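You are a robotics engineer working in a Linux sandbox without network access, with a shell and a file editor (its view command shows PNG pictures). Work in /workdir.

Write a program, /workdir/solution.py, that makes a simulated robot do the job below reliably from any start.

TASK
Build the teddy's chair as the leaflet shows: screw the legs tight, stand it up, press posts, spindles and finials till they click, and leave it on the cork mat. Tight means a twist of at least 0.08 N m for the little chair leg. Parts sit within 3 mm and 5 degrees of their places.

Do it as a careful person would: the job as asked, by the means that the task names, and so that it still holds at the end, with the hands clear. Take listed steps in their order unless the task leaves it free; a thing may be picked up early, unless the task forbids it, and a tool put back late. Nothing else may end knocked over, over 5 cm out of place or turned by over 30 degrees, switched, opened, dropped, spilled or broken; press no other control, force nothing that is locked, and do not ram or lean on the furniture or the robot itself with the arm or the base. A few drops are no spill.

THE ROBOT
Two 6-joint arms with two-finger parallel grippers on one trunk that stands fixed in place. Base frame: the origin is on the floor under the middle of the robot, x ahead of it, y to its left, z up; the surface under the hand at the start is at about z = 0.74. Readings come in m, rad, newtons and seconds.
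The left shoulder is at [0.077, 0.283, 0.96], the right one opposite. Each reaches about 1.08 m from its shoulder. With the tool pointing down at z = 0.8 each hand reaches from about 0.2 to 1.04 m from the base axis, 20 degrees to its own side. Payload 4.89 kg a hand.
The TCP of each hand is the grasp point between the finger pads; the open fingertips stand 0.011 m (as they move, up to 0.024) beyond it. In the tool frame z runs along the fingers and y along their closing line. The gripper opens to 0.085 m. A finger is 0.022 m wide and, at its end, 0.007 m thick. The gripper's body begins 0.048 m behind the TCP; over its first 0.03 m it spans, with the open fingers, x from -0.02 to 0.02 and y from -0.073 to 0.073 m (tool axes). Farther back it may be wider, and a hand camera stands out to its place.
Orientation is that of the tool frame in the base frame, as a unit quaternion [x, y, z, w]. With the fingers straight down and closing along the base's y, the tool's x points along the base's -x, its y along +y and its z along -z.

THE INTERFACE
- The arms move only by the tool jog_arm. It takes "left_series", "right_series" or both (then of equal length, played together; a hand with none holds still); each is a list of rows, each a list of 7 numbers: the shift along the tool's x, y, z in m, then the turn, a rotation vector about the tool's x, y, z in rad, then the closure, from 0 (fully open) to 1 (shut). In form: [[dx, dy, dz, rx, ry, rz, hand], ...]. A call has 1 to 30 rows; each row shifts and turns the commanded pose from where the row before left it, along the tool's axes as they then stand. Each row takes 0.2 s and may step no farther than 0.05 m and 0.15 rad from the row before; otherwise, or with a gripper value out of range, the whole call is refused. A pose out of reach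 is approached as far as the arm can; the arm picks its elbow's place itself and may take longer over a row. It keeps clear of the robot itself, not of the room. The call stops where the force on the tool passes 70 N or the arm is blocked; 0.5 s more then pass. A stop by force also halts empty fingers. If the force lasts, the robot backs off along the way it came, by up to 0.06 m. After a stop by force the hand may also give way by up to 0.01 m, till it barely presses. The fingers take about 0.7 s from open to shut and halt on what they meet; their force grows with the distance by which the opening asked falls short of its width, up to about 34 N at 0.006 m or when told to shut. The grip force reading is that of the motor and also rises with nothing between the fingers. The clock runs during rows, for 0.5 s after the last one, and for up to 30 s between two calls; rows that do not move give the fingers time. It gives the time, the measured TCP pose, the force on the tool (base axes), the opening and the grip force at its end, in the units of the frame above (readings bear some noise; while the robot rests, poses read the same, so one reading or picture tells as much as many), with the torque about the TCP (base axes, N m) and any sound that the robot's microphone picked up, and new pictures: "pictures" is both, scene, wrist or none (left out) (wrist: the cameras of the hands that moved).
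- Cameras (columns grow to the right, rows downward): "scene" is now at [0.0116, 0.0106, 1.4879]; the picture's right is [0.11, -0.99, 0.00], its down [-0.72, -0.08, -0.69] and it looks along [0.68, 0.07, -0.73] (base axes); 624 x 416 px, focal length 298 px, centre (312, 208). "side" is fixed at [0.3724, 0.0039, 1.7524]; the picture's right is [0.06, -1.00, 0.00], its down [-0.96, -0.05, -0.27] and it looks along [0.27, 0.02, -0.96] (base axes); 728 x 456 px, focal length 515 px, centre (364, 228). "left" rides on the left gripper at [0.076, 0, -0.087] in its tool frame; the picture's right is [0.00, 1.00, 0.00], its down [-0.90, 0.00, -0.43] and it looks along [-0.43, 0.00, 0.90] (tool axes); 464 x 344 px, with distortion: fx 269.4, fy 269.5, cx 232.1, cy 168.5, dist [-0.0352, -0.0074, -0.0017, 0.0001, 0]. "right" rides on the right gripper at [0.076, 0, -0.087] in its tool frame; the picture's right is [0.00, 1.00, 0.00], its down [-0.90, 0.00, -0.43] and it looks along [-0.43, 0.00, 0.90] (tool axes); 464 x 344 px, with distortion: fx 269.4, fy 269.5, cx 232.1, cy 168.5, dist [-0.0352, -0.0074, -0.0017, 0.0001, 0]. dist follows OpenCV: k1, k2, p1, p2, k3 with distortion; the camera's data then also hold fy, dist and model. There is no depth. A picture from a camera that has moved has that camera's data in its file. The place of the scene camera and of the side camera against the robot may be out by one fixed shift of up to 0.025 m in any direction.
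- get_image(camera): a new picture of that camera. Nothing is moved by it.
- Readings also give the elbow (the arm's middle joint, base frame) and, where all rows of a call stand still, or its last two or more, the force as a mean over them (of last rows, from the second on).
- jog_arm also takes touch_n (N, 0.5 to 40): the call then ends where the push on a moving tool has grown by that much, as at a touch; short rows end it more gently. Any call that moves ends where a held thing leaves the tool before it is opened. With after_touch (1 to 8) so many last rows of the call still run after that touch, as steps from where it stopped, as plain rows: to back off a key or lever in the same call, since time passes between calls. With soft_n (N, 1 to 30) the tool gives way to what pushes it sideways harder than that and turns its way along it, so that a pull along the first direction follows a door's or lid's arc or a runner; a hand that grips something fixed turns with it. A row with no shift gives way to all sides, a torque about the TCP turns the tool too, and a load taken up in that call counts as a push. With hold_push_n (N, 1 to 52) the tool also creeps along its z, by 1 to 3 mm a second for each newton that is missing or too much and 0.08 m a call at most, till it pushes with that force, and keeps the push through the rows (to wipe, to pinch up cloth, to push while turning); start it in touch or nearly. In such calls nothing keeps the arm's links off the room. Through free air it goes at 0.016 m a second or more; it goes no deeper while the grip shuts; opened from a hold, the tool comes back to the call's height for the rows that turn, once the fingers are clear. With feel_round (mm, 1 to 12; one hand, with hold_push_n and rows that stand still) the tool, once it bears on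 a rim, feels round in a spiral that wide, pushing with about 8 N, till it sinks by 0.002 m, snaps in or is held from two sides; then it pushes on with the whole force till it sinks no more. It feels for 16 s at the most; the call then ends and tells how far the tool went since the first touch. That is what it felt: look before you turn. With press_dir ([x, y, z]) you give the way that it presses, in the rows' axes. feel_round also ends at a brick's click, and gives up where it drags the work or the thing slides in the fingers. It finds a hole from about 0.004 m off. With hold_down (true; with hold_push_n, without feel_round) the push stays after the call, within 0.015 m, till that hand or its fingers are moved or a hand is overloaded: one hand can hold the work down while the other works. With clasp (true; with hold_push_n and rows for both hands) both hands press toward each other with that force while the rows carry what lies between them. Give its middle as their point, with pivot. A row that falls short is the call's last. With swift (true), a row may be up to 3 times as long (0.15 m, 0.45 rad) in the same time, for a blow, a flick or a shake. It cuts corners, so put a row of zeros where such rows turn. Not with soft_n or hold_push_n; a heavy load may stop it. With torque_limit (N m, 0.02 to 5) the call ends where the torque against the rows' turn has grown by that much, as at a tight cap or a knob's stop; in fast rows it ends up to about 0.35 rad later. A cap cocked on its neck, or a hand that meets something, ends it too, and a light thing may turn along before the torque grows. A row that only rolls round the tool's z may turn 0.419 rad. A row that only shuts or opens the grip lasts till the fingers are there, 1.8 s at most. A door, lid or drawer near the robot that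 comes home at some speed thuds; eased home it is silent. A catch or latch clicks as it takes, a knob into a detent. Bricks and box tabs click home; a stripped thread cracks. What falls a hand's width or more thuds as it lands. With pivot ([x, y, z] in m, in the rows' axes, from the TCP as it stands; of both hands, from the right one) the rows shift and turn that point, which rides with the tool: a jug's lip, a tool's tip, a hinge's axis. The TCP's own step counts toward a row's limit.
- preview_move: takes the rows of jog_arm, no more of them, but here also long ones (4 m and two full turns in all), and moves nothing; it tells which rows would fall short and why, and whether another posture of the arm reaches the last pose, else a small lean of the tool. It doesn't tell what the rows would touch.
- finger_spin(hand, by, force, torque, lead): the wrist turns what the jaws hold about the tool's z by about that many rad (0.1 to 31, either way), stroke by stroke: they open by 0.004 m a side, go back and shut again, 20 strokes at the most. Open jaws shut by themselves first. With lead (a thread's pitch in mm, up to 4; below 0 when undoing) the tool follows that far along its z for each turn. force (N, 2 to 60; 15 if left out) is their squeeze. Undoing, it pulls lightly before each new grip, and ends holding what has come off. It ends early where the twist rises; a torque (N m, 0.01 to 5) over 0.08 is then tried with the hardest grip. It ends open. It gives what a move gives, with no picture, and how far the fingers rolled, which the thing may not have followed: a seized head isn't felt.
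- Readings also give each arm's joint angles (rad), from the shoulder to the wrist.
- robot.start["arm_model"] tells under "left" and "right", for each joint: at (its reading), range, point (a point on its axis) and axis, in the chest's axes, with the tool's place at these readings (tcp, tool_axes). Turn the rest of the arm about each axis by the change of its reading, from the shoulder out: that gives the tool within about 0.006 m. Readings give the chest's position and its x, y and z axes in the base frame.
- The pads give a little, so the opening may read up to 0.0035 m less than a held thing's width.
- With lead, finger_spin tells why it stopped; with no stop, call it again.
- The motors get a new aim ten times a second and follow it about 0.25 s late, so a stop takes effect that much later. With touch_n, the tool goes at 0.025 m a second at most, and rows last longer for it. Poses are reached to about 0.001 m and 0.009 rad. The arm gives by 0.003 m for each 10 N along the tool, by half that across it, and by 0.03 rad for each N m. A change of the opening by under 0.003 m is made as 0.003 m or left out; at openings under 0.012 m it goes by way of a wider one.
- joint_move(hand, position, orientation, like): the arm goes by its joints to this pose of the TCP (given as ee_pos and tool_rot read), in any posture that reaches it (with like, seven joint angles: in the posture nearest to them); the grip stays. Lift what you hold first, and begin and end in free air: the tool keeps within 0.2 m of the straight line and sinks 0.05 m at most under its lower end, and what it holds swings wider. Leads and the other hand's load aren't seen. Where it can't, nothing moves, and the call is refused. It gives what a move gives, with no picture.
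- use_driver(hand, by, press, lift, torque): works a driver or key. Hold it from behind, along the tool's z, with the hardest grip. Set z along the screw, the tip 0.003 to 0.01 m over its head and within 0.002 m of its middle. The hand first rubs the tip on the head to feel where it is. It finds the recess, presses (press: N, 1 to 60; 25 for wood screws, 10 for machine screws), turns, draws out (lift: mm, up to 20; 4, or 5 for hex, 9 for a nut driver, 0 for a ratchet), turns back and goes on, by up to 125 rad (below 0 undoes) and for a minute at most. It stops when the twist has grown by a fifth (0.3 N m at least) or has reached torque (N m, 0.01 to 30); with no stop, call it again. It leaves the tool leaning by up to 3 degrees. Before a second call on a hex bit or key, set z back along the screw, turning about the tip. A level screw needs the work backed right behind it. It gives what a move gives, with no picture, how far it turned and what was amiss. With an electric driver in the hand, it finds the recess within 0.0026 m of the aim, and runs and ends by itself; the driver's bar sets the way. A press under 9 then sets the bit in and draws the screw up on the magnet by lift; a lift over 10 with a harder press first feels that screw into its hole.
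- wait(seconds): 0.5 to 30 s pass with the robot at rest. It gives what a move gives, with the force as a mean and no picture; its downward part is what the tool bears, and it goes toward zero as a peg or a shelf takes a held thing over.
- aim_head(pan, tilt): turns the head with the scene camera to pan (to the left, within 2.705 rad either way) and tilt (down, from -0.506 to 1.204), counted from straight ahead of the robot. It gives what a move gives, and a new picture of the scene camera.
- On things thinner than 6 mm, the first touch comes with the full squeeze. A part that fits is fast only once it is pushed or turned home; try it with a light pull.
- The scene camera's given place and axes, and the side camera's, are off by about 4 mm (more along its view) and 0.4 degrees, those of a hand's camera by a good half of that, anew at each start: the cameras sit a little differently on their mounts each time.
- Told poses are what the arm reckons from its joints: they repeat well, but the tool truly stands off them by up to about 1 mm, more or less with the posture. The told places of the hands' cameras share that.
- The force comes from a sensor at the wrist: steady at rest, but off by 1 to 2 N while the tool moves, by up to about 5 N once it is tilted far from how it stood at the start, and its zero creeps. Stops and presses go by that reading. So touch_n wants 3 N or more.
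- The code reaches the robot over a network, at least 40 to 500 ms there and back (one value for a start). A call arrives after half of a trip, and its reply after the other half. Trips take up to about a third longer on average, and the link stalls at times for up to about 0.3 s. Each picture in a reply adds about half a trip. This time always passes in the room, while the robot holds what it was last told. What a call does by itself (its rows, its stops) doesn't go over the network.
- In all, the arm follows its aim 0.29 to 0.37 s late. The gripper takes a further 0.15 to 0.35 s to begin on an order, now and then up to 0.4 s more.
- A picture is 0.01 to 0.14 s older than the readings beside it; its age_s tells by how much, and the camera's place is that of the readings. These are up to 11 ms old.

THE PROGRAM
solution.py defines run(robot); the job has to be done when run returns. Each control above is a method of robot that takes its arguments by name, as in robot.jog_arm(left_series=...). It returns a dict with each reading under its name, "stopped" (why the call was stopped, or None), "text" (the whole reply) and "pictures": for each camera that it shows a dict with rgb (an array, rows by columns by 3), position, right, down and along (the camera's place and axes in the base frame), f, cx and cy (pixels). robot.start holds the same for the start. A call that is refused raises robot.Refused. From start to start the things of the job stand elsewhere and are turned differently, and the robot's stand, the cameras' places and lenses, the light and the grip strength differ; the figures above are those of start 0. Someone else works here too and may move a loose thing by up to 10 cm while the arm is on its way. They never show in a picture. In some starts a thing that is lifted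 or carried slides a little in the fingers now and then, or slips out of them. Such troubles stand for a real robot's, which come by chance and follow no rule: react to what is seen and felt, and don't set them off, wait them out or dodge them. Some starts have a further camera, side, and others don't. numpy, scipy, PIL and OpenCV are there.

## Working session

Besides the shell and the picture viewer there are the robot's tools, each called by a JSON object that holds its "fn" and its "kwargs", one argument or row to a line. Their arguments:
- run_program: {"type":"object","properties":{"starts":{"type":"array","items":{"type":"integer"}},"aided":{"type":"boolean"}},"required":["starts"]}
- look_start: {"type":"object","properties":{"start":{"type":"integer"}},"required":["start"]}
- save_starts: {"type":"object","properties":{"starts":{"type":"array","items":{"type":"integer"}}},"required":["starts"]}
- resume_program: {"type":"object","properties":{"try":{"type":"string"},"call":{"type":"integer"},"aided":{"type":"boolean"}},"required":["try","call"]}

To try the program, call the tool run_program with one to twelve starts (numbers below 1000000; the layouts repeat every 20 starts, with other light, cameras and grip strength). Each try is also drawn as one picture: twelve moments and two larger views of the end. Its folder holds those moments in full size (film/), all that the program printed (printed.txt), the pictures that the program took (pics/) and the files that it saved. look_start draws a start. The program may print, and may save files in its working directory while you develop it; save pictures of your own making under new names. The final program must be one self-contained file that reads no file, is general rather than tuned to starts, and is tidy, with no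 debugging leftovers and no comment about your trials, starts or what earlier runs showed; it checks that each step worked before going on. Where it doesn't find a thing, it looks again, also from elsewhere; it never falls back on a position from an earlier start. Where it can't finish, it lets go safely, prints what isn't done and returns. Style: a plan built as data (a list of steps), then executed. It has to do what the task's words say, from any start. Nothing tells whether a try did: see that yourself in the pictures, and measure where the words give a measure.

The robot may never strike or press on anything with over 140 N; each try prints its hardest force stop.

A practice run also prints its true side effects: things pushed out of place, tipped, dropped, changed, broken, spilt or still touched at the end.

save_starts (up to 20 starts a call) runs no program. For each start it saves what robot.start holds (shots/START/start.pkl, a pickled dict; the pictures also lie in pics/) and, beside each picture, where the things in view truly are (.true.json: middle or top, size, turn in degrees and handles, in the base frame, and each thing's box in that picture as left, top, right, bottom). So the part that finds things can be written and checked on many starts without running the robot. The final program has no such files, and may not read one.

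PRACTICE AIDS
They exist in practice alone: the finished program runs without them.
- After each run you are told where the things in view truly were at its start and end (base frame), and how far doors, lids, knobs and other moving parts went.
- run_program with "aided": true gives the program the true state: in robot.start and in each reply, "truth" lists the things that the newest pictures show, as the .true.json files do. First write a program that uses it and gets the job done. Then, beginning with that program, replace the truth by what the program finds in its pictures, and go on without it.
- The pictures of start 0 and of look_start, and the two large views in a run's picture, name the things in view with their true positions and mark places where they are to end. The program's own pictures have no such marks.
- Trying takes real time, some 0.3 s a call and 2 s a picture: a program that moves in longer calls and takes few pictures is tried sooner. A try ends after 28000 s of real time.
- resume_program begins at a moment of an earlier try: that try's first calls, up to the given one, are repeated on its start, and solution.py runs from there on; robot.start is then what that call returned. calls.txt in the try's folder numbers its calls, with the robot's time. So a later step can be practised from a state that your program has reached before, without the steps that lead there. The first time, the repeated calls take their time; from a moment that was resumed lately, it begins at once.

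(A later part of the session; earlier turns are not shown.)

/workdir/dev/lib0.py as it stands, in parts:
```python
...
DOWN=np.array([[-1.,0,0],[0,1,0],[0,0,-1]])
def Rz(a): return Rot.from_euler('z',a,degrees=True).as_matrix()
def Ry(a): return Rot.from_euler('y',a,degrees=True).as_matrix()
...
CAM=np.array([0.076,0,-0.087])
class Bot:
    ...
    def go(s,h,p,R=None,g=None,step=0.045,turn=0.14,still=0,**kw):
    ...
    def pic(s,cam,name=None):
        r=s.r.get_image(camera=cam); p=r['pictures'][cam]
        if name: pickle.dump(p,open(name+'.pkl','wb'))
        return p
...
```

{"fn": "run_program", "kwargs": {
  "starts": [0],
  "aided": true
}}

```text
start 0: the program ran to its end; ended at 23 s after 20 calls; force stops 0; side effects: none; picture: runs/002_start0/film.png
truly, at the start (base frame, m): cork mat top [0.718, 0.102, 0.744], turned -110.0 degrees; little chair seat middle [0.718, 0.102, 0.753], turned 70.0 degrees; armrest middle [0.729, 0.32, 0.773], turned -90.0 degrees; armrest middle [0.64, 0.408, 0.773], turned 0.0 degrees; top rail middle [0.58, -0.255, 0.777], turned -90.0 degrees; little chair leg middle [0.769, 0.443, 0.818], turned -90.0 degrees; little chair leg middle [0.769, 0.378, 0.818], turned -90.0 degrees; little chair leg middle [0.704, 0.443, 0.818], turned -90.0 degrees; little chair leg middle [0.704, 0.378, 0.818], turned -90.0 degrees; back post middle [0.76, -0.195, 0.824], turned -90.0 degrees; back post middle [0.76, -0.315, 0.824], turned -90.0 degrees; short arm post middle [0.645, -0.195, 0.789], turned -90.0 degrees; short arm post middle [0.645, -0.315, 0.789], turned -90.0 degrees; back spindle middle [0.703, -0.195, 0.821], turned -90.0 degrees; back spindle middle [0.73, -0.255, 0.821], turned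 -90.0 degrees; back spindle middle [0.703, -0.315, 0.821], turned -90.0 degrees
truly, at the end (base frame, m): cork mat top [0.718, 0.102, 0.744], turned -110.0 degrees; little chair seat middle [0.718, 0.102, 0.753], turned 70.0 degrees; armrest middle [0.729, 0.32, 0.773], turned -90.0 degrees; armrest middle [0.64, 0.408, 0.773], turned 0.0 degrees; top rail middle [0.58, -0.255, 0.777], turned -90.0 degrees; little chair leg middle [0.769, 0.443, 0.818], turned -90.0 degrees; little chair leg middle [0.769, 0.378, 0.818], turned -90.0 degrees; little chair leg middle [0.704, 0.443, 0.818], turned -90.0 degrees; little chair leg middle [0.704, 0.378, 0.818], turned -90.0 degrees; back post middle [0.76, -0.195, 0.824], turned -90.0 degrees; back post middle [0.76, -0.315, 0.824], turned -90.0 degrees; short arm post middle [0.645, -0.195, 0.789], turned -90.0 degrees; short arm post middle [0.645, -0.315, 0.789], turned -90.0 degrees; back spindle middle [0.703, -0.195, 0.821], turned -90.0 degrees; back spindle middle [0.73, -0.255, 0.821], turned -90.0 degrees; back spindle middle [0.703, -0.315, 0.821], turned -90.0 degrees
['cork mat', 'little chair seat', 'armrest', 'armrest', 'top rail', 'little chair leg', 'little chair leg', 'little chair leg', 'little chair leg', 'back post', 'back post', 'short arm post', 'short arm post', 'back spindle', 'back spindle', 'back spindle']
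left go [0.75 0.3  1.1 ] err [-0.6  0.4  0.2] rot 0.36 F [0.5, -0.2, 0.3] w 0.0851 t 1.5
time_s: 1.5
left_ee_pos: [0.7494, 0.3004, 1.1002]
left_tool_rot: [-0.001, 0.965, 0.0, 0.26]
left_force: [0.5, -0.2, 0.3]
left_ft_torque: [-0.07, 0.15, 0.03]
left_gripper_width: 0.0851
left_grip_force: 0.1
left_joint angles: [-0.024, 0.244, 0.0, 1.62, 2.391, 1.56, -0.019]
left_elbow: [0.1629, 0.4159, 1.3721]
right_ee_pos: [0.6718, -0.2779, 1.0796]
right_tool_rot: [0.0, 1.0, 0.0, 0.0]
right_force: [0.2, 0.0, -0.1]
right_ft_torque: [0.01, 0.03, 0.0]
right_gripper_width: 0.0851
right_grip_force: 0.1
right_joint angles: [0.014, 0.297, 0.0, 1.388, 1.684, 1.571, 0.014]
right_elbow: [0.1841, -0.4109, 1.366]
left joints allow a turn about the tool's z of: [2.967, -2.967]
chest position: [0.0, -0.0002, 0.96]
chest axes: [[1.0, 0.0, 0.0], [0.0, 1.0, 0.0], [0.0, 0.0, 1.0]]
head pan, tilt: [0.108, 0.812]
left go [0.8581 0.1    1.0466] err [ 0.1603 -0.6     0.0888] rot 0.27 F [0.3, -0.5, 0.4] w 0.0851 t 3.9
left go [1.0272 0.23   0.9929] err [ 0.5603 -0.4     0.7888] rot 0.52 F [1.0, -0.3, 0.1] w 0.0851 t 6.1
left go [1.0272 0.1    0.9929] err [-0.6397 34.3    -0.0112] rot 0.23 F [0.5, 0.0, 0.8] w 0.0851 t 8.4
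left go [ 1.0272 -0.03    0.9929] err [ -3.0397 154.1     -0.5112] rot 0.33 F [0.1, -0.6, 1.1] w 0.0851 t 9.5
left go [ 0.9824 -0.03    0.9265] err [16.3603 67.1    28.5888] rot 0.52 F [0.6, 0.1, 0.3] w 0.0851 t 11.7
left go [0.9824 0.1    0.9265] err [0.7603 0.6    0.5888] rot 0.28 F [0.9, -1.0, 0.9] w 0.0851 t 14.2
left go [0.9824 0.23   0.9265] err [0.2603 0.1    0.1888] rot 0.51 F [0.4, 0.1, 1.0] w 0.0851 t 16.0
left go [0.9432 0.2    0.8684] err [ 0.6603 -0.5     0.2888] rot 0.16 F [0.5, -0.6, 1.1] w 0.0851 t 17.6
left go [0.9432 0.     0.8684] err [-0.1397 -0.2    -0.4112] rot 0.16 F [1.0, -0.1, 0.6] w 0.0851 t 19.8
left go [0.75 0.3  1.1 ] err [-0.1 -0.5  0.2] rot 0.27 F [0.9, -0.9, 0.8] w 0.0851 t 22.5
```

```bash
cd /workdir; ls runs/002_start0 runs/002_start0/pics; cat runs/002_start0/calls.txt | cut -c1-200 | head; python3 - <<'E'
import cv2,glob,numpy as np
fs=sorted(glob.glob('runs/002_start0/pics/*left.png'))
print(fs)
ims=[cv2.resize(cv2.imread(f)[::-1,::-1],None,fx=2,fy=2,interpolation=cv2.INTER_CUBIC) for f in fs]
ims=ims[-9:]
cv2.imwrite('tmp/a.png',np.vstack([np.hstack([ims[0],ims[1]]),np.hstack([ims[2],ims[4]])]))
cv2.imwrite('tmp/b.png',np.vstack([np.hstack([ims[6],ims[5]]),np.hstack([ims[7],ims[8]])]))
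E
```

```text
runs/002_start0:
calls.txt
film
film.png
pics
printed.txt
solution.py

runs/002_start0/pics:
000_left.json
000_left.png
000_right.json
000_right.png
000_scene.json
000_scene.png
000_side.json
000_side.png
003_left.json
003_left.png
006_left.json
006_left.png
008_left.json
008_left.png
010_left.json
010_left.png
013_left.json
013_left.png
015_left.json
015_left.png
017_left.json
017_left.png
020_left.json
020_left.png
022_left.json
022_left.png
1 1.5 s jog_arm
2 3.9 s jog_arm
3 4.0 s get_image
4 6.1 s jog_arm
5 6.2 s get_image
6 8.4 s jog_arm
7 8.6 s get_image
8 9.5 s jog_arm
9 9.5 s get_image
10 11.7 s jog_arm
['runs/002_start0/pics/000_left.png', 'runs/002_start0/pics/003_left.png', 'runs/002_start0/pics/006_left.png', 'runs/002_start0/pics/008_left.png', 'runs/002_start0/pics/010_left.png', 'runs/002_start0/pics/013_left.png', 'runs/002_start0/pics/015_left.png', 'runs/002_start0/pics/017_left.png', 'runs/002_start0/pics/020_left.png', 'runs/002_start0/pics/022_left.png']
```

View /workdir/tmp/a.png

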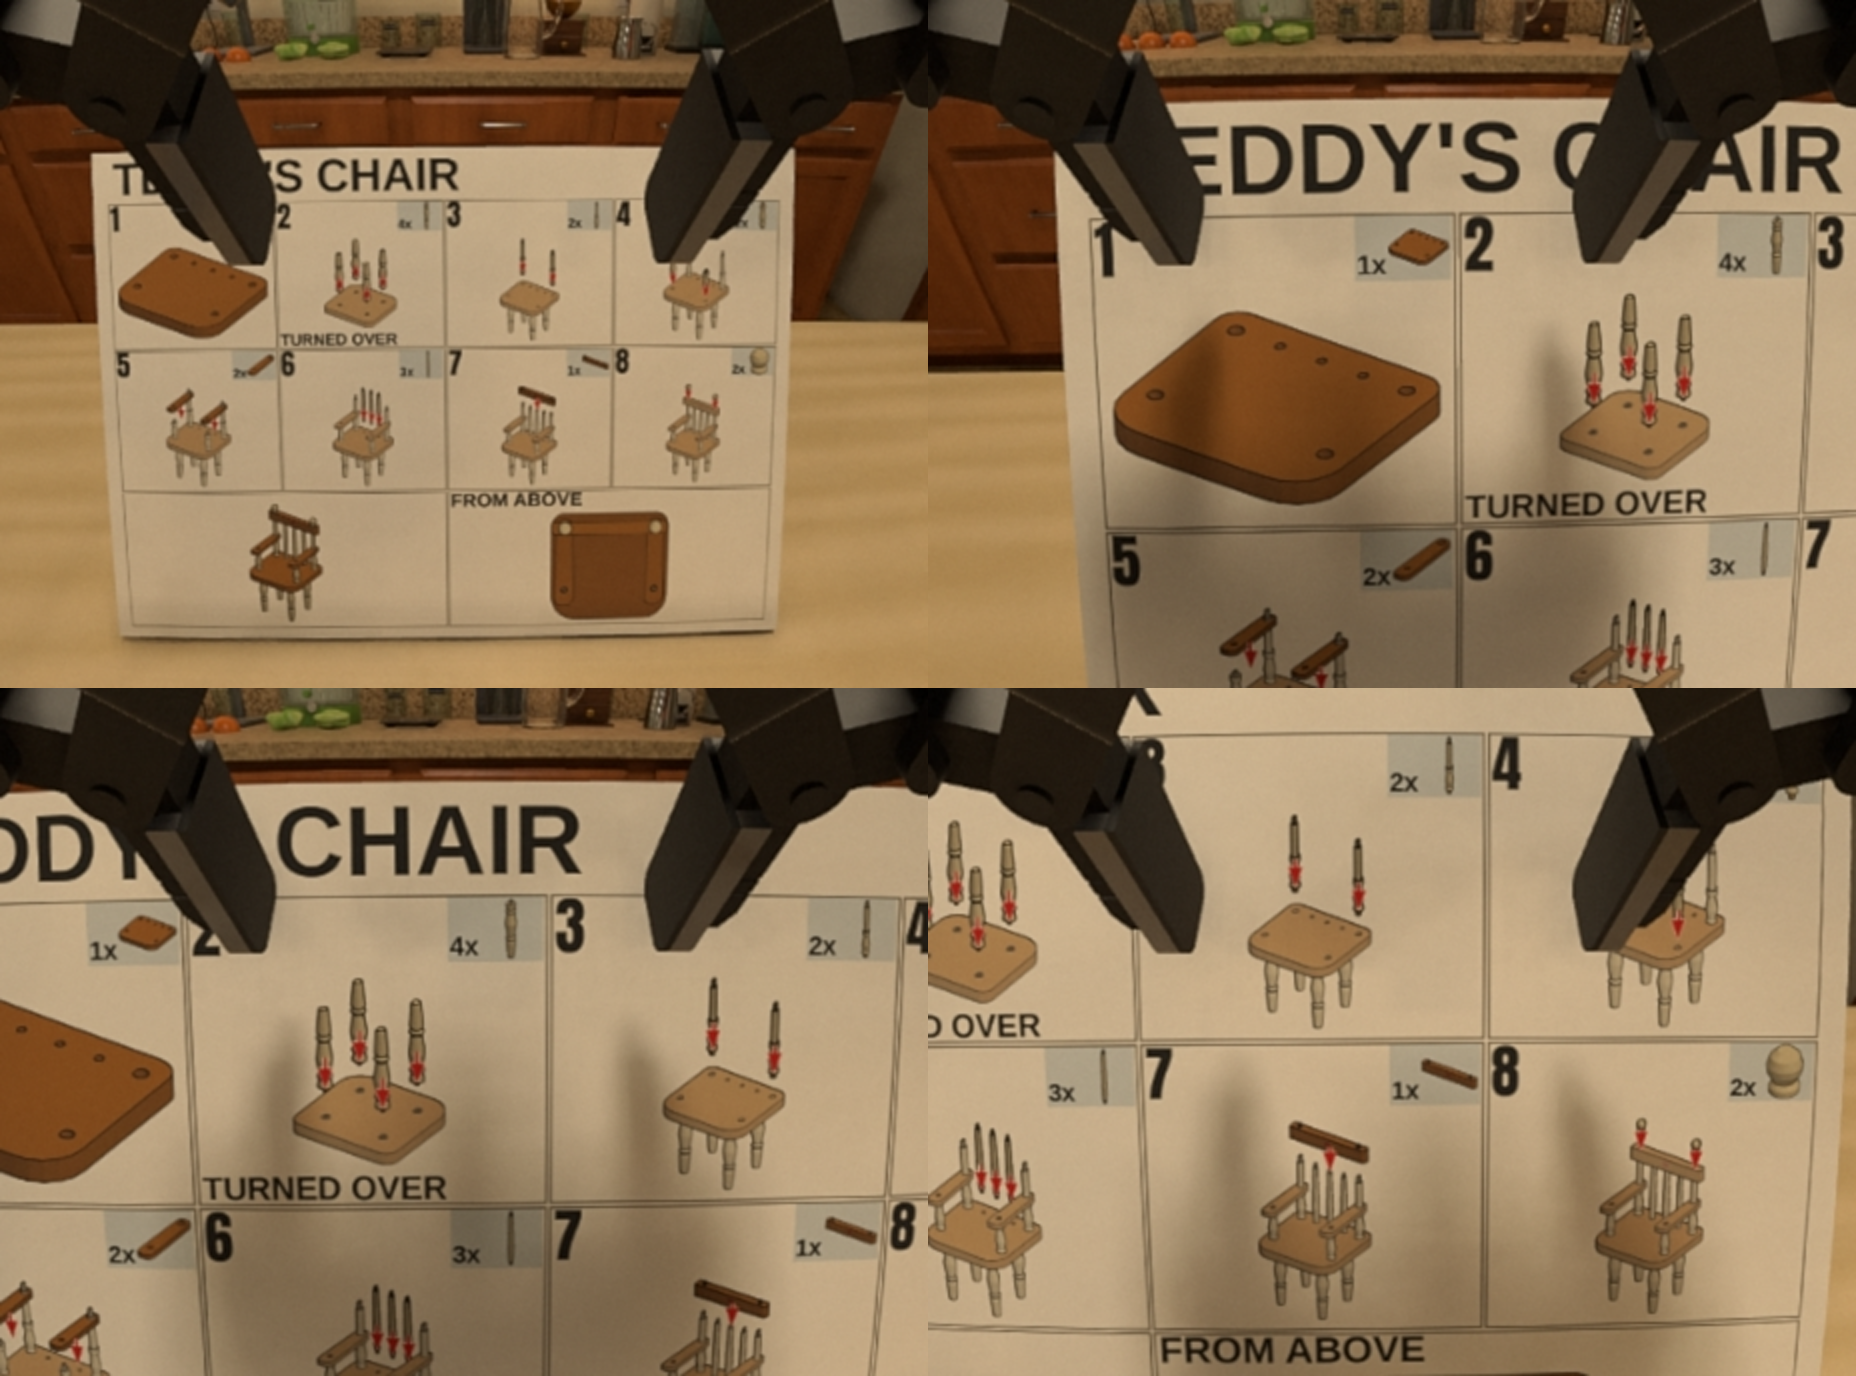

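View /workdir/tmp/b.png

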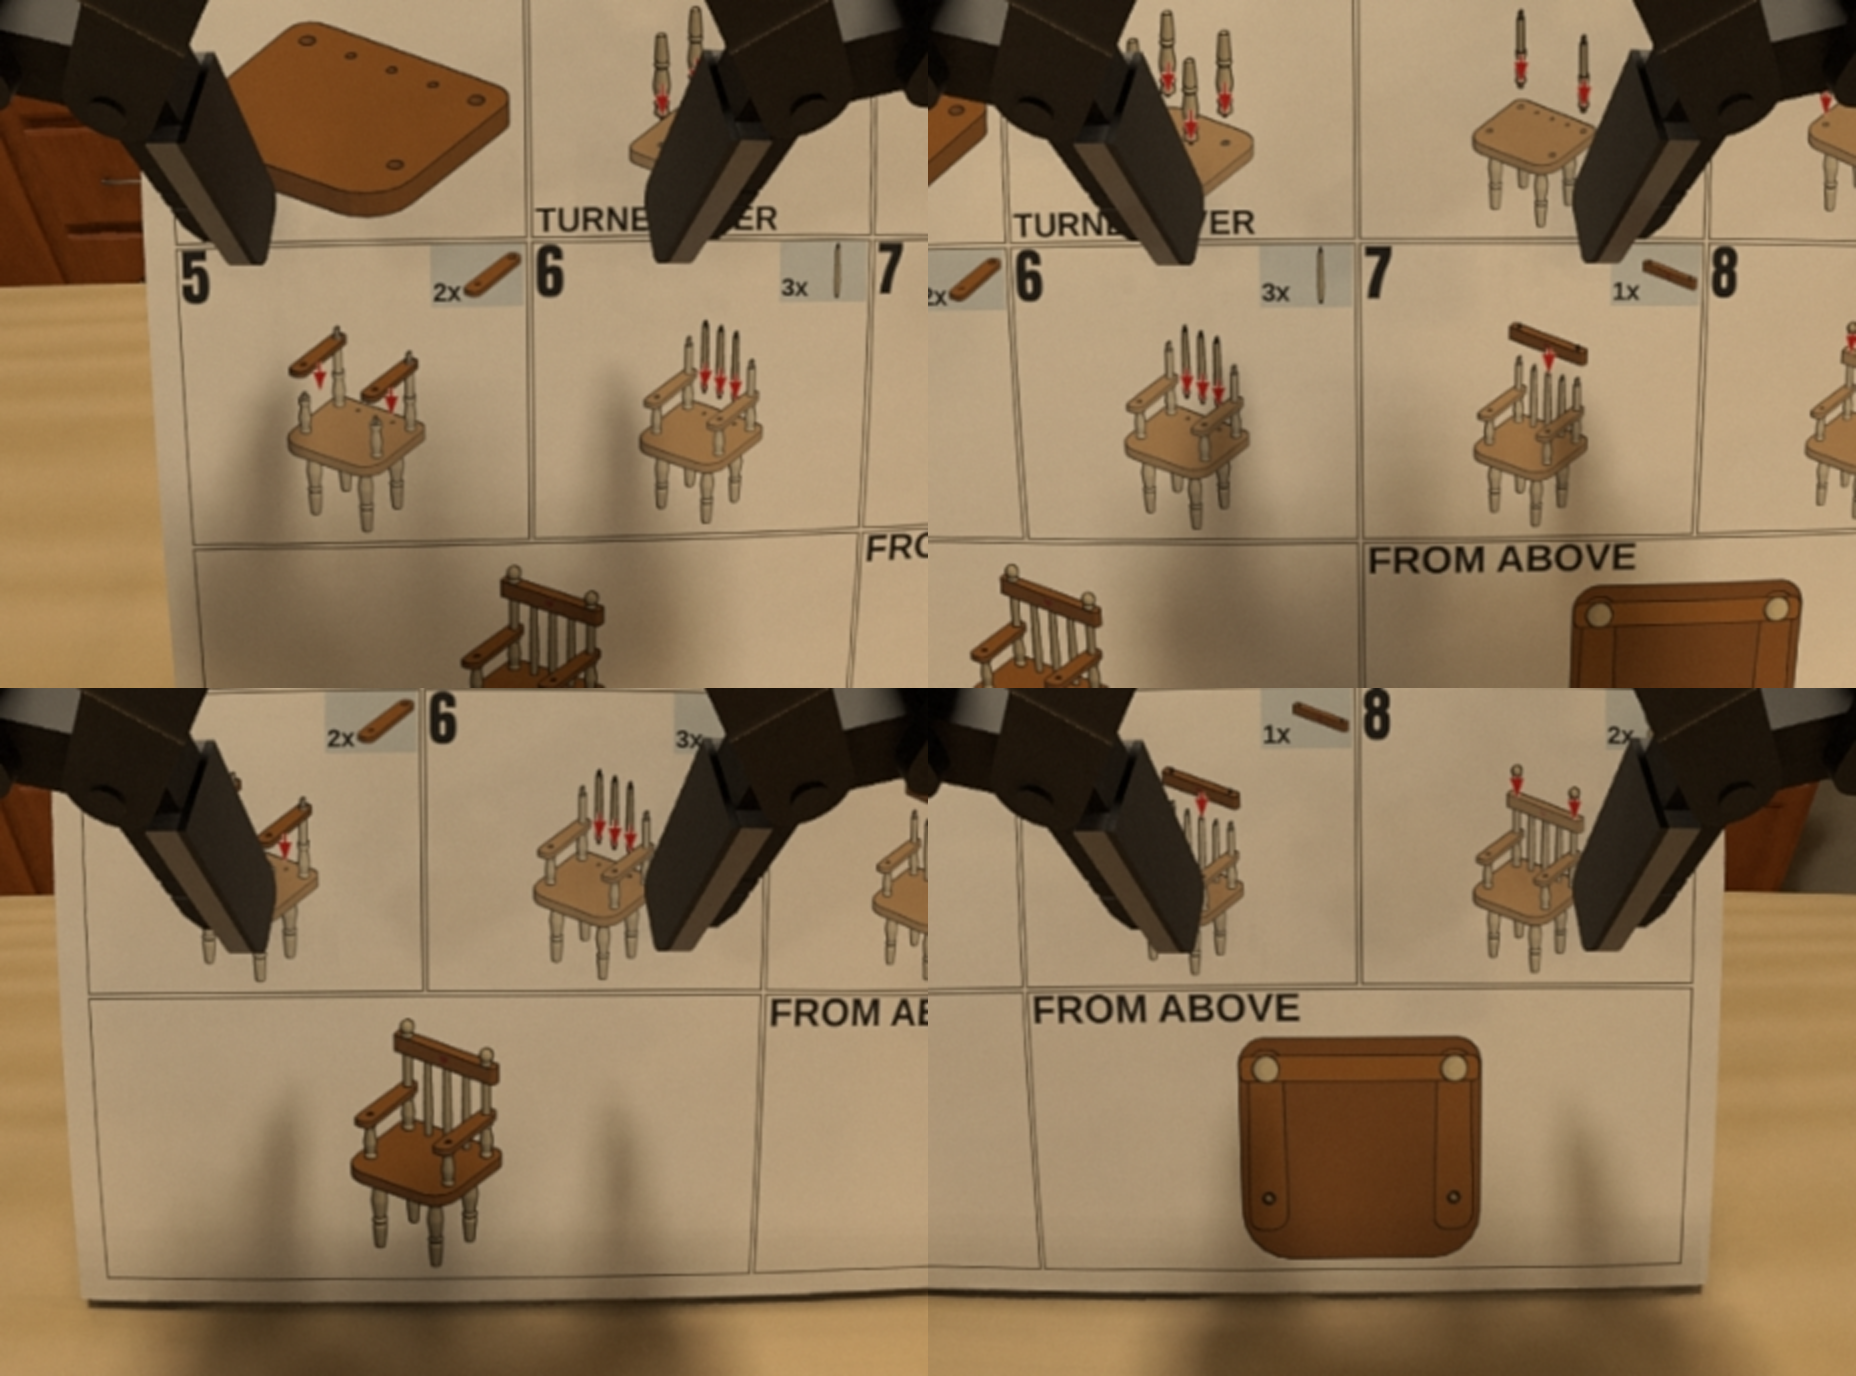

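```bash
cd /workdir; cat >> dev/lib0.py <<'E'
def look(b,h,target,dist,yaw,pitch,name=None,g=None):
    "camera at dist from target; tool tilted forward by pitch, heading yaw"
    R=Rz(yaw)@Ry(-pitch)@DOWN
    al=R@np.array([-0.4307,0,0.9025]); dn=R@np.array([-0.9025,0,-0.4307])
    d=al*np.cos(0.1)-dn*np.sin(0.1)
    cam=np.array(target)-d*dist
    b.go(h,cam-R@CAM,R,still=2,g=g)
    return b.pic(h,name)
E
cat > dev/e2.py <<'E'
def run(robot):
    b=Bot(robot)
    look(b,'left',[0.718,0.102,0.762],0.24,-20,-20)
    look(b,'left',[0.718,0.102,0.762],0.22,-20,25)
    b.go('left',[0.6,0.2,1.0],DOWN)
    look(b,'left',[0.68,0.39,0.77],0.32,0,-20)
    look(b,'left',[0.61,0.39,0.775],0.17,0,-5)
    look(b,'left',[0.59,0.39,0.78],0.17,0,35)
    look(b,'left',[0.704,0.41,0.82],0.22,0,45)
    b.go('left',[0.6,0.3,1.0],DOWN)
    b.go('left',[0.6,0.45,1.05],DOWN)
    look(b,'right',[0.67,-0.255,0.77],0.33,0,-20)
    look(b,'right',[0.58,-0.255,0.79],0.19,0,0)
    look(b,'right',[0.58,-0.255,0.78],0.19,0,40)
    look(b,'right',[0.70,-0.255,0.83],0.24,0,45)
    b.go('right',[0.6,-0.3,1.0],DOWN)
    look(b,'right',[0.58,-0.255,0.78],0.25,150,10)
    b.go('right',[0.6,-0.3,1.05])
    b.go('right',[0.6,-0.1,1.05],Rz(75)@DOWN)
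    b.go('right',[0.6,-0.4,1.05],Rz(75)@DOWN)
    look(b,'right',[0.70,-0.315,0.83],0.21,90,45)
    b.go('right',[0.6,-0.4,1.05],Rz(75)@DOWN)
E
cat dev/lib0.py dev/e2.py > solution.py
cat > dev/mont.py <<'E'
import sys,cv2,glob,numpy as np
# usage: mont.py out scale cols files...
out,sc,cols=sys.argv[1],float(sys.argv[2]),int(sys.argv[3])
ims=[]
for f in sys.argv[4:]:
    im=cv2.imread(f)
    if f.endswith(('left.png','right.png')): im=im[::-1,::-1]
    im=cv2.resize(im,None,fx=sc,fy=sc,interpolation=cv2.INTER_CUBIC)
    cv2.putText(im,f.split('/')[-1],(5,im.shape[0]-8),0,0.5,(0,255,255),1)
    ims.append(im)
H=max(i.shape[0] for i in ims);W=max(i.shape[1] for i in ims)
rows=(len(ims)+cols-1)//cols
M=np.zeros((rows*H,cols*W,3),np.uint8)
for k,i in enumerate(ims): M[k//cols*H:k//cols*H+i.shape[0],k%cols*W:k%cols*W+i.shape[1]]=i
cv2.imwrite(out,M)
E
```

```text
(no output)
```

{"fn": "run_program", "kwargs": {
  "starts": [0]
}}

```text
start 0: the program ran to its end; ended at 43 s after 32 calls; force stops 0; side effects: none; picture: runs/003_start0/film.png
truly, at the start (base frame, m): cork mat top [0.718, 0.102, 0.744], turned -110.0 degrees; little chair seat middle [0.718, 0.102, 0.753], turned 70.0 degrees; armrest middle [0.729, 0.32, 0.773], turned -90.0 degrees; armrest middle [0.64, 0.408, 0.773], turned 0.0 degrees; top rail middle [0.58, -0.255, 0.777], turned -90.0 degrees; little chair leg middle [0.769, 0.443, 0.818], turned -90.0 degrees; little chair leg middle [0.769, 0.378, 0.818], turned -90.0 degrees; little chair leg middle [0.704, 0.443, 0.818], turned -90.0 degrees; little chair leg middle [0.704, 0.378, 0.818], turned -90.0 degrees; back post middle [0.76, -0.195, 0.824], turned -90.0 degrees; back post middle [0.76, -0.315, 0.824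], turned -90.0 degrees; short arm post middle [0.645, -0.195, 0.789], turned -90.0 degrees; short arm post middle [0.645, -0.315, 0.789], turned -90.0 degrees; back spindle middle [0.703, -0.195, 0.821], turned -90.0 degrees; back spindle middle [0.73, -0.255, 0.821], turned -90.0 degrees; back spindle middle [0.703, -0.315, 0.821], turned -90.0 degrees
truly, at the end (base frame, m): cork mat top [0.718, 0.102, 0.744], turned -110.0 degrees; little chair seat middle [0.718, 0.102, 0.753], turned 70.0 degrees; armrest middle [0.729, 0.32, 0.773], turned -90.0 degrees; armrest middle [0.64, 0.408, 0.773], turned 0.0 degrees; top rail middle [0.58, -0.255, 0.777], turned -90.0 degrees; little chair leg middle [0.769, 0.443, 0.818], turned -90.0 degrees; little chair leg middle [0.769, 0.378, 0.818], turned -90.0 degrees; little chair leg middle [0.704, 0.443, 0.818], turned -90.0 degrees; little chair leg middle [0.704, 0.378, 0.818], turned -90.0 degrees; back post middle [0.76, -0.195, 0.824], turned -90.0 degrees; back post middle [0.76, -0.315, 0.824], turned -90.0 degrees; short arm post middle [0.645, -0.195, 0.789], turned -90.0 degrees; short arm post middle [0.645, -0.315, 0.789], turned -90.0 degrees; back spindle middle [0.703, -0.195, 0.821], turned -90.0 degrees; back spindle middle [0.73, -0.255, 0.821], turned -90.0 degrees; back spindle middle [0.703, -0.315, 0.821], turned -90.0 degrees
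left go [0.758  0.0874 0.8943] err [-0.4054  0.4608 -0.2525] rot 0.22 F [-0.6, 0.9, -0.9] w 0.0851 t 2.5
left go [0.6716 0.1189 0.8714] err [ 0.3501 -0.2701  0.1756] rot 0.2 F [0.3, -0.6, 0.5] w 0.0851 t 4.8
left go [0.6 0.2 1. ] err [-1.1 -0.2 -0.3] rot 0.36 F [-0.2, 0.4, 0.3] w 0.0851 t 6.4
left go [0.7229 0.39   0.9823] err [ 0.0232  0.8    -1.3523] rot 0.51 F [-1.3, 0.5, -0.4] w 0.0851 t 8.7
left go [0.6348 0.39   0.8461] err [ 0.2469 -0.5     0.1187] rot 0.22 F [-1.2, 0.5, 0.2] w 0.0851 t 10.7
left go [0.5633 0.39   0.8504] err [0.6282 0.2    0.3376] rot 0.14 F [0.5, -0.3, 0.8] w 0.0851 t 12.9
left go [0.6202 0.41   0.906 ] err [-0.6245 -0.3    -0.1552] rot 0.26 F [1.3, -0.8, 0.4] w 0.0851 t 14.4
left go [0.6 0.3 1. ] err [0.3 0.2 1.4] rot 0.43 F [0.2, 0.1, 0.4] w 0.0851 t 16.4
left go [0.6  0.45 1.05] err [-0.5  0.2 -0.4] rot 0.43 F [-0.9, -0.8, -0.2] w 0.0851 t 17.9
right go [ 0.7129 -0.255   0.9923] err [-0.1148 -0.5    -0.8523] rot 0.14 F [0.5, -0.7, 1.0] w 0.0851 t 19.6
right go [ 0.5917 -0.255   0.8818] err [-0.7948  0.5     1.112 ] rot 0.11 F [0.1, 0.1, 0.5] w 0.0851 t 21.6
right go [ 0.53   -0.255   0.8578] err [ 0.7415  0.     -0.2309] rot 0.16 F [-0.6, 0.3, -1.8] w 0.0851 t 23.8
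right go [ 0.5981 -0.255   0.9245] err [-0.2306 -0.6     0.3236] rot 0.37 F [-1.0, 0.2, -2.8] w 0.0851 t 25.5
right go [ 0.6 -0.3  1. ] err [0.1 0.7 0.3] rot 0.28 F [0.0, 0.2, 0.3] w 0.0851 t 27.5
right go [ 0.6096 -0.2721  0.9245] err [-0.039  -0.3879 -1.0997] rot 0.35 F [0.5, -0.5, 0.7] w 0.0851 t 32.4
right go [ 0.6  -0.3   1.05] err [-1.  -0.5  0.2] rot 0.28 F [0.2, -0.1, 0.2] w 0.0851 t 33.8
right go [ 0.6  -0.1   1.05] err [-0.6  0.4  0.3] rot 0.21 F [0.6, 0.2, -0.1] w 0.0851 t 36.4
right go [ 0.6  -0.4   1.05] err [ 0.2 -0.3  0. ] rot 0.44 F [0.1, 0.4, 0.6] w 0.0851 t 38.5
right go [ 0.7    -0.3897  0.9117] err [ 0.1    -0.9715 -0.2946] rot 0.54 F [0.4, 1.2, -1.3] w 0.0851 t 40.8
right go [ 0.6  -0.4   1.05] err [ 0.8 -0.1  1.2] rot 0.26 F [-0.3, 0.4, 0.6] w 0.0851 t 42.9
```

```bash
cd /workdir; python3 dev/mont.py tmp/a.png 1.6 2 $(ls runs/003_start0/pics/*left.png | tail -n +2);  python3 dev/mont.py tmp/b.png 1.6 2 $(ls runs/003_start0/pics/*right.png | tail -n +2)
```

```text
(no output)
```

View /workdir/tmp/a.png

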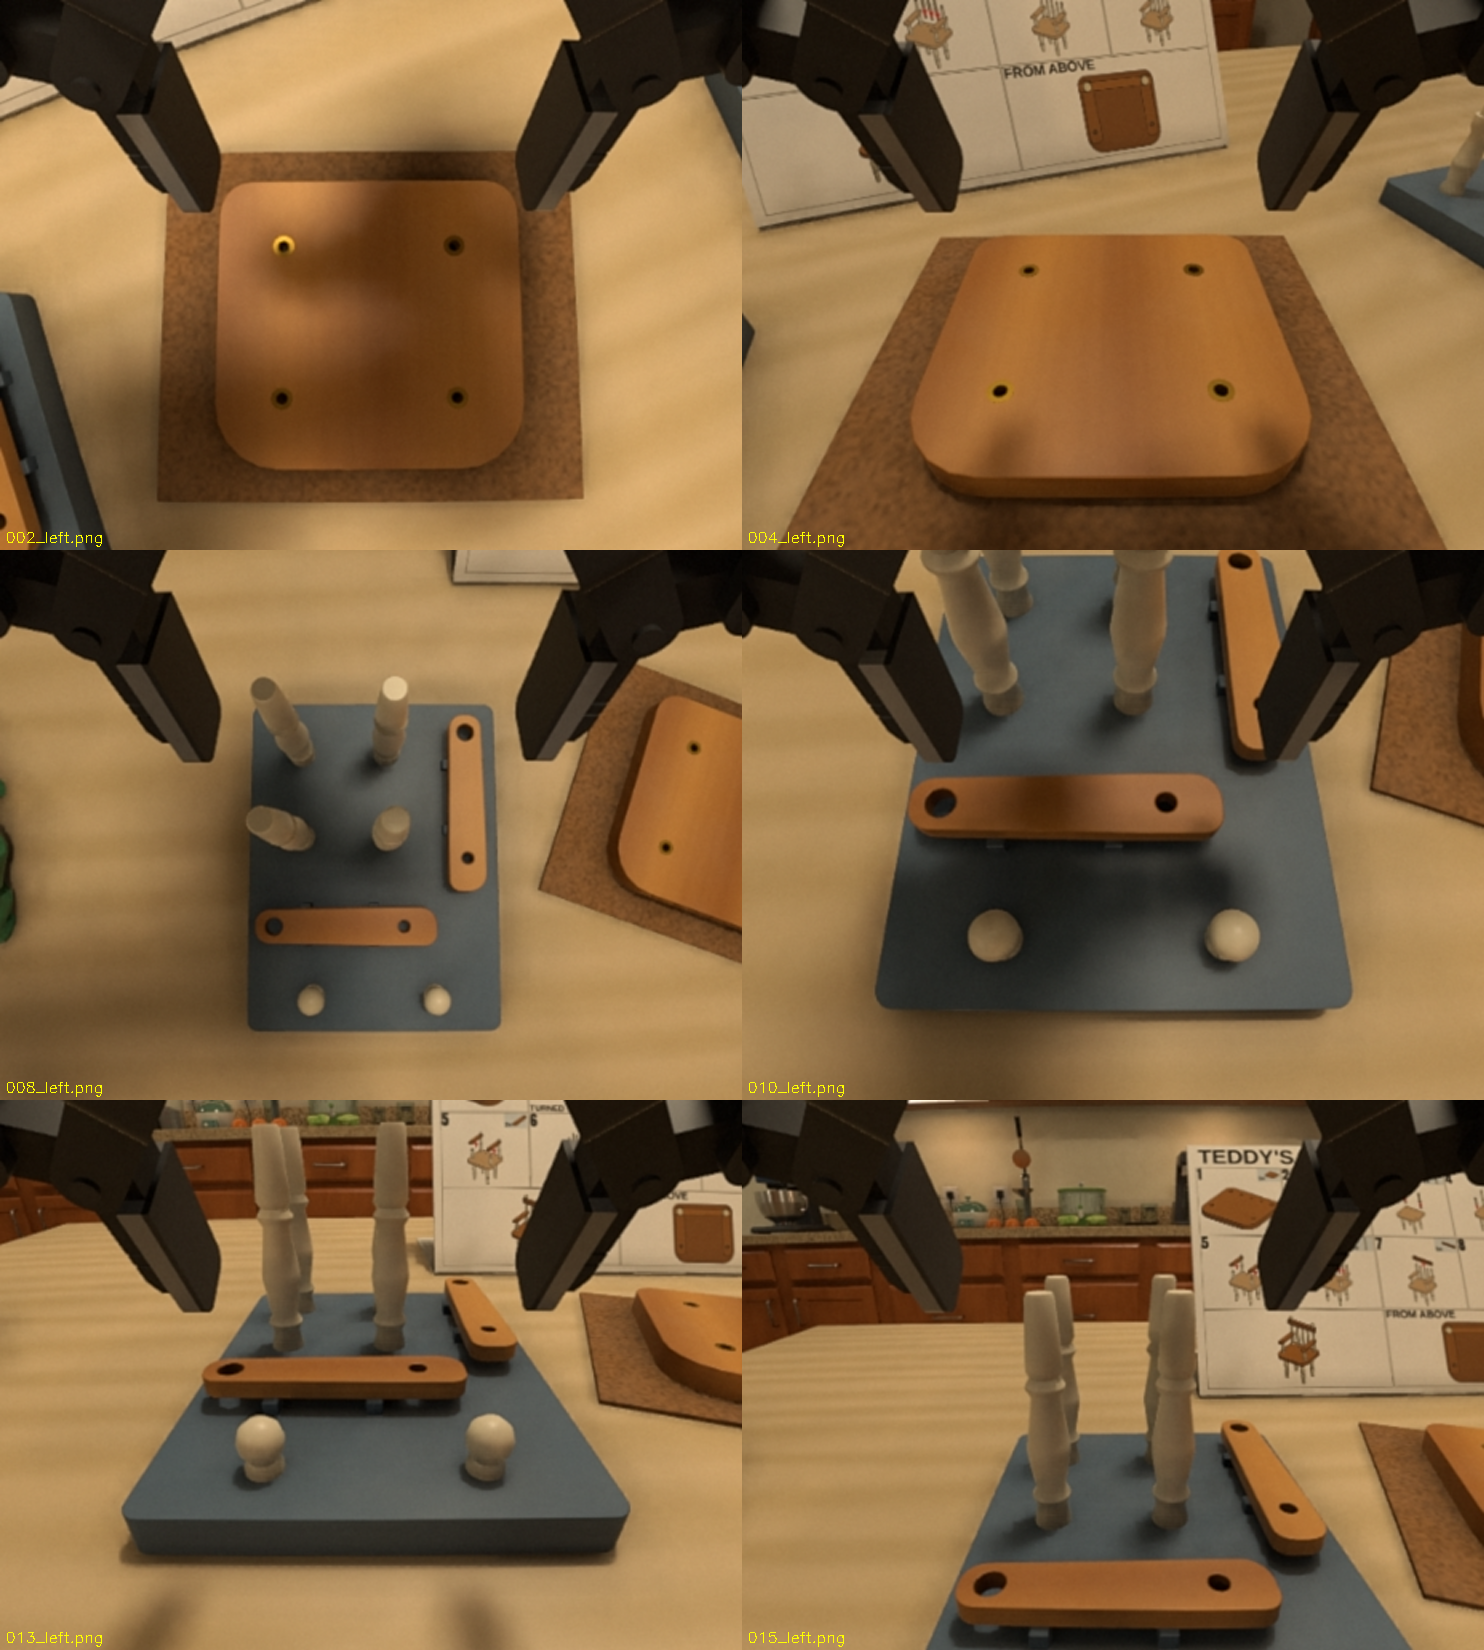

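View /workdir/tmp/b.png

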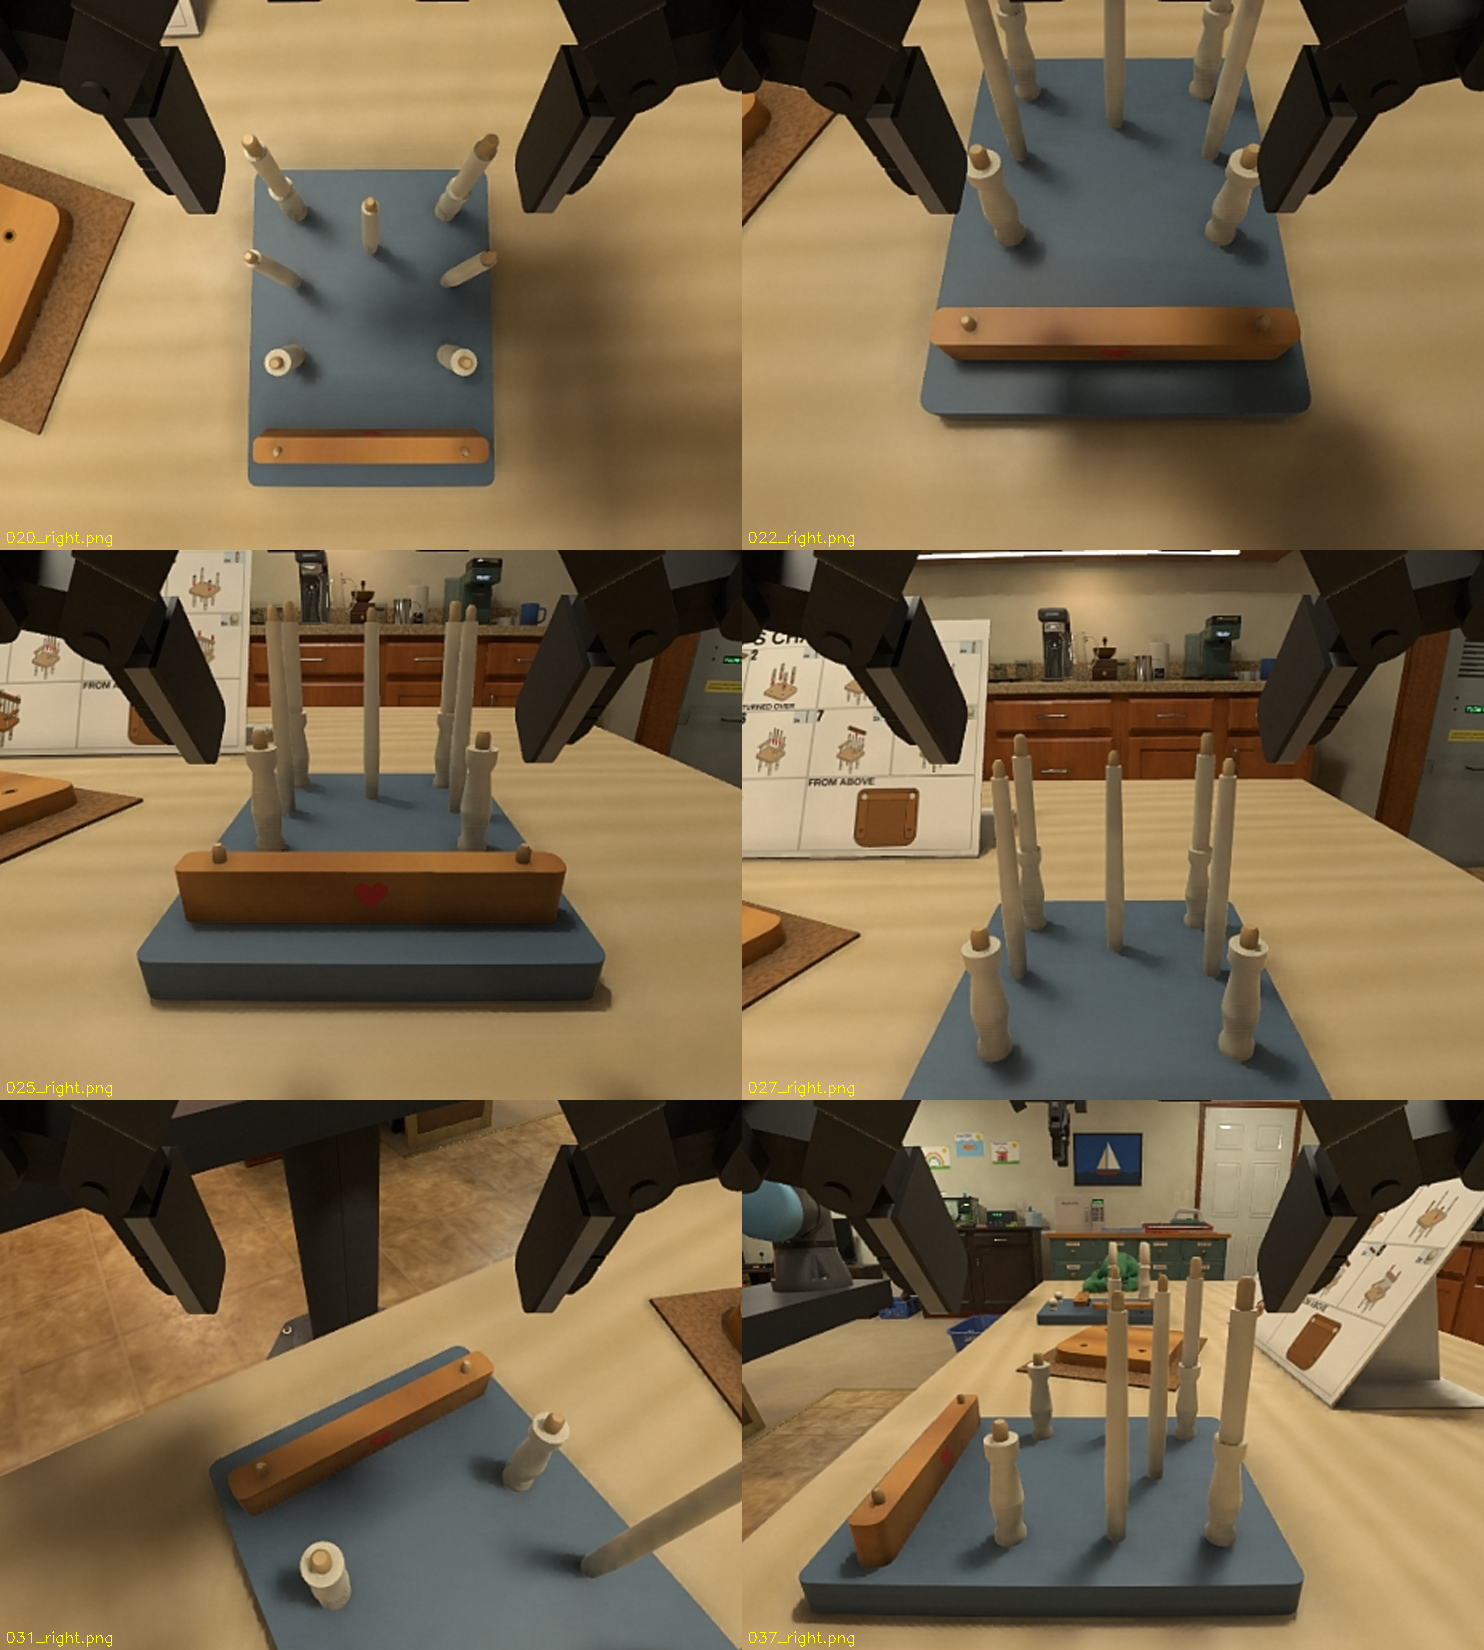

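```bash
cd /workdir; cat > dev/vis.py <<'E'
import numpy as np, cv2, json
np.set_printoptions(precision=4, suppress=True, linewidth=200)
def load(f):
    f=f[:-4] if f.endswith('.png') else f
    p=json.load(open(f+'.json')); p={k:(np.array(v) if isinstance(v,list) else v) for k,v in p.items()}
    p['rgb']=cv2.imread(f+'.png')[:,:,::-1].copy(); return p
def proj(p,P):
    d=np.asarray(P,float)-p['position']
    z=d@p['along']; x=d@p['right']/z; y=d@p['down']/z
    if 'dist' in p:
        k1,k2,p1,p2,k3=p['dist']; r=x*x+y*y; k=1+r*(k1+r*(k2+r*k3))
        x,y=x*k+2*p1*x*y+p2*(r+2*x*x), y*k+p1*(r+2*y*y)+2*p2*x*y
    return np.stack([p['cx']+p['f']*x,p['cy']+p.get('fy',p['f'])*y],-1)
def ray(p,uv):
    K=np.array([[p['f'],0,p['cx']],[0,p.get('fy',p['f']),p['cy']],[0,0,1.]])
    q=cv2.undistortPoints(np.array(uv,float).reshape(-1,1,2),K,np.array(p.get('dist',np.zeros(5)),float)).reshape(-1,2)
    return q[:,:1]*p['right']+q[:,1:]*p['down']+p['along']
def ortho(p,o,ex,ey,xr,yr,res=0.00025,grid=0.01,off=0.0):
    xs=np.arange(xr[0],xr[1],res); ys=np.arange(yr[1],yr[0],-res)
    P=np.array(o)+xs[None,:,None]*np.array(ex)+ys[:,None,None]*np.array(ey)
    uv=(proj(p,P)-off).astype(np.float32)
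    im=cv2.remap(p['rgb'][:,:,::-1].copy(),uv[...,0],uv[...,1],cv2.INTER_CUBIC)
    if grid:
        ov=im.copy()
        for g in np.arange(np.ceil(xr[0]/grid),xr[1]/grid):
            u=int(round((g*grid-xr[0])/res)); cv2.line(ov,(u,0),(u,im.shape[0]),(255,255,0),1); cv2.putText(im,'%d'%round(g*grid*1000),(u-10,12),0,0.35,(255,255,255),1)
        for g in np.arange(np.ceil(yr[0]/grid),yr[1]/grid):
            v=int(round((yr[1]-g*grid)/res)); cv2.line(ov,(0,v),(im.shape[1],v),(255,255,0),1); cv2.putText(im,'%d'%round(g*grid*1000),(0,v+4),0,0.35,(255,255,255),1)
        im=cv2.addWeighted(im,0.8,ov,0.2,0)
    return im
def sheet(out,ims,cols=2):
    rows=[ims[i:i+cols] for i in range(0,len(ims),cols)]
    W=max(sum(i.shape[1] for i in r) for r in rows); H=sum(max(i.shape[0] for i in r) for r in rows)
    M=np.zeros((H,W,3),np.uint8); y=0
    for r in rows:
        x=0
        for i in r: M[y:y+i.shape[0],x:x+i.shape[1]]=i; x+=i.shape[1]
        y+=max(i.shape[0] for i in r)
    cv2.imwrite(out,M)
E
python3 - <<'E'
import sys; sys.path.insert(0,'dev')
from vis import *
d='runs/003_start0/pics/'
a=np.radians(70); ex=-np.array([np.cos(a),np.sin(a),0]); ey=np.array([np.sin(a),-np.cos(a),0])
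A=ortho(load(d+'002_left'),[0.718,0.102,0.762],ex,ey,(-.1,.1),(-.1,.1))
B=ortho(load(d+'010_left'),[0.64,0.408,0.778],[0,-1,0],[1,0,0],(-.08,.12),(-.08,.03))
C=ortho(load(d+'015_left'),[0.704,0.41,0.76],[0,-1,0],[0,0,1],(-.05,.05),(-.01,.14))
D=ortho(load(d+'037_right'),[0.70,-0.315,0.76],[1,0,0],[0,0,1],(-.14,.09),(-.02,.15))
E=ortho(load(d+'013_left'),[0.592,0.39,0.76],[0,-1,0],[0,0,1],(-.06,.08),(-.01,.04))
sheet('tmp/a.png',[A,B,D,C,E],2)
E
```

```text
(no output)
```

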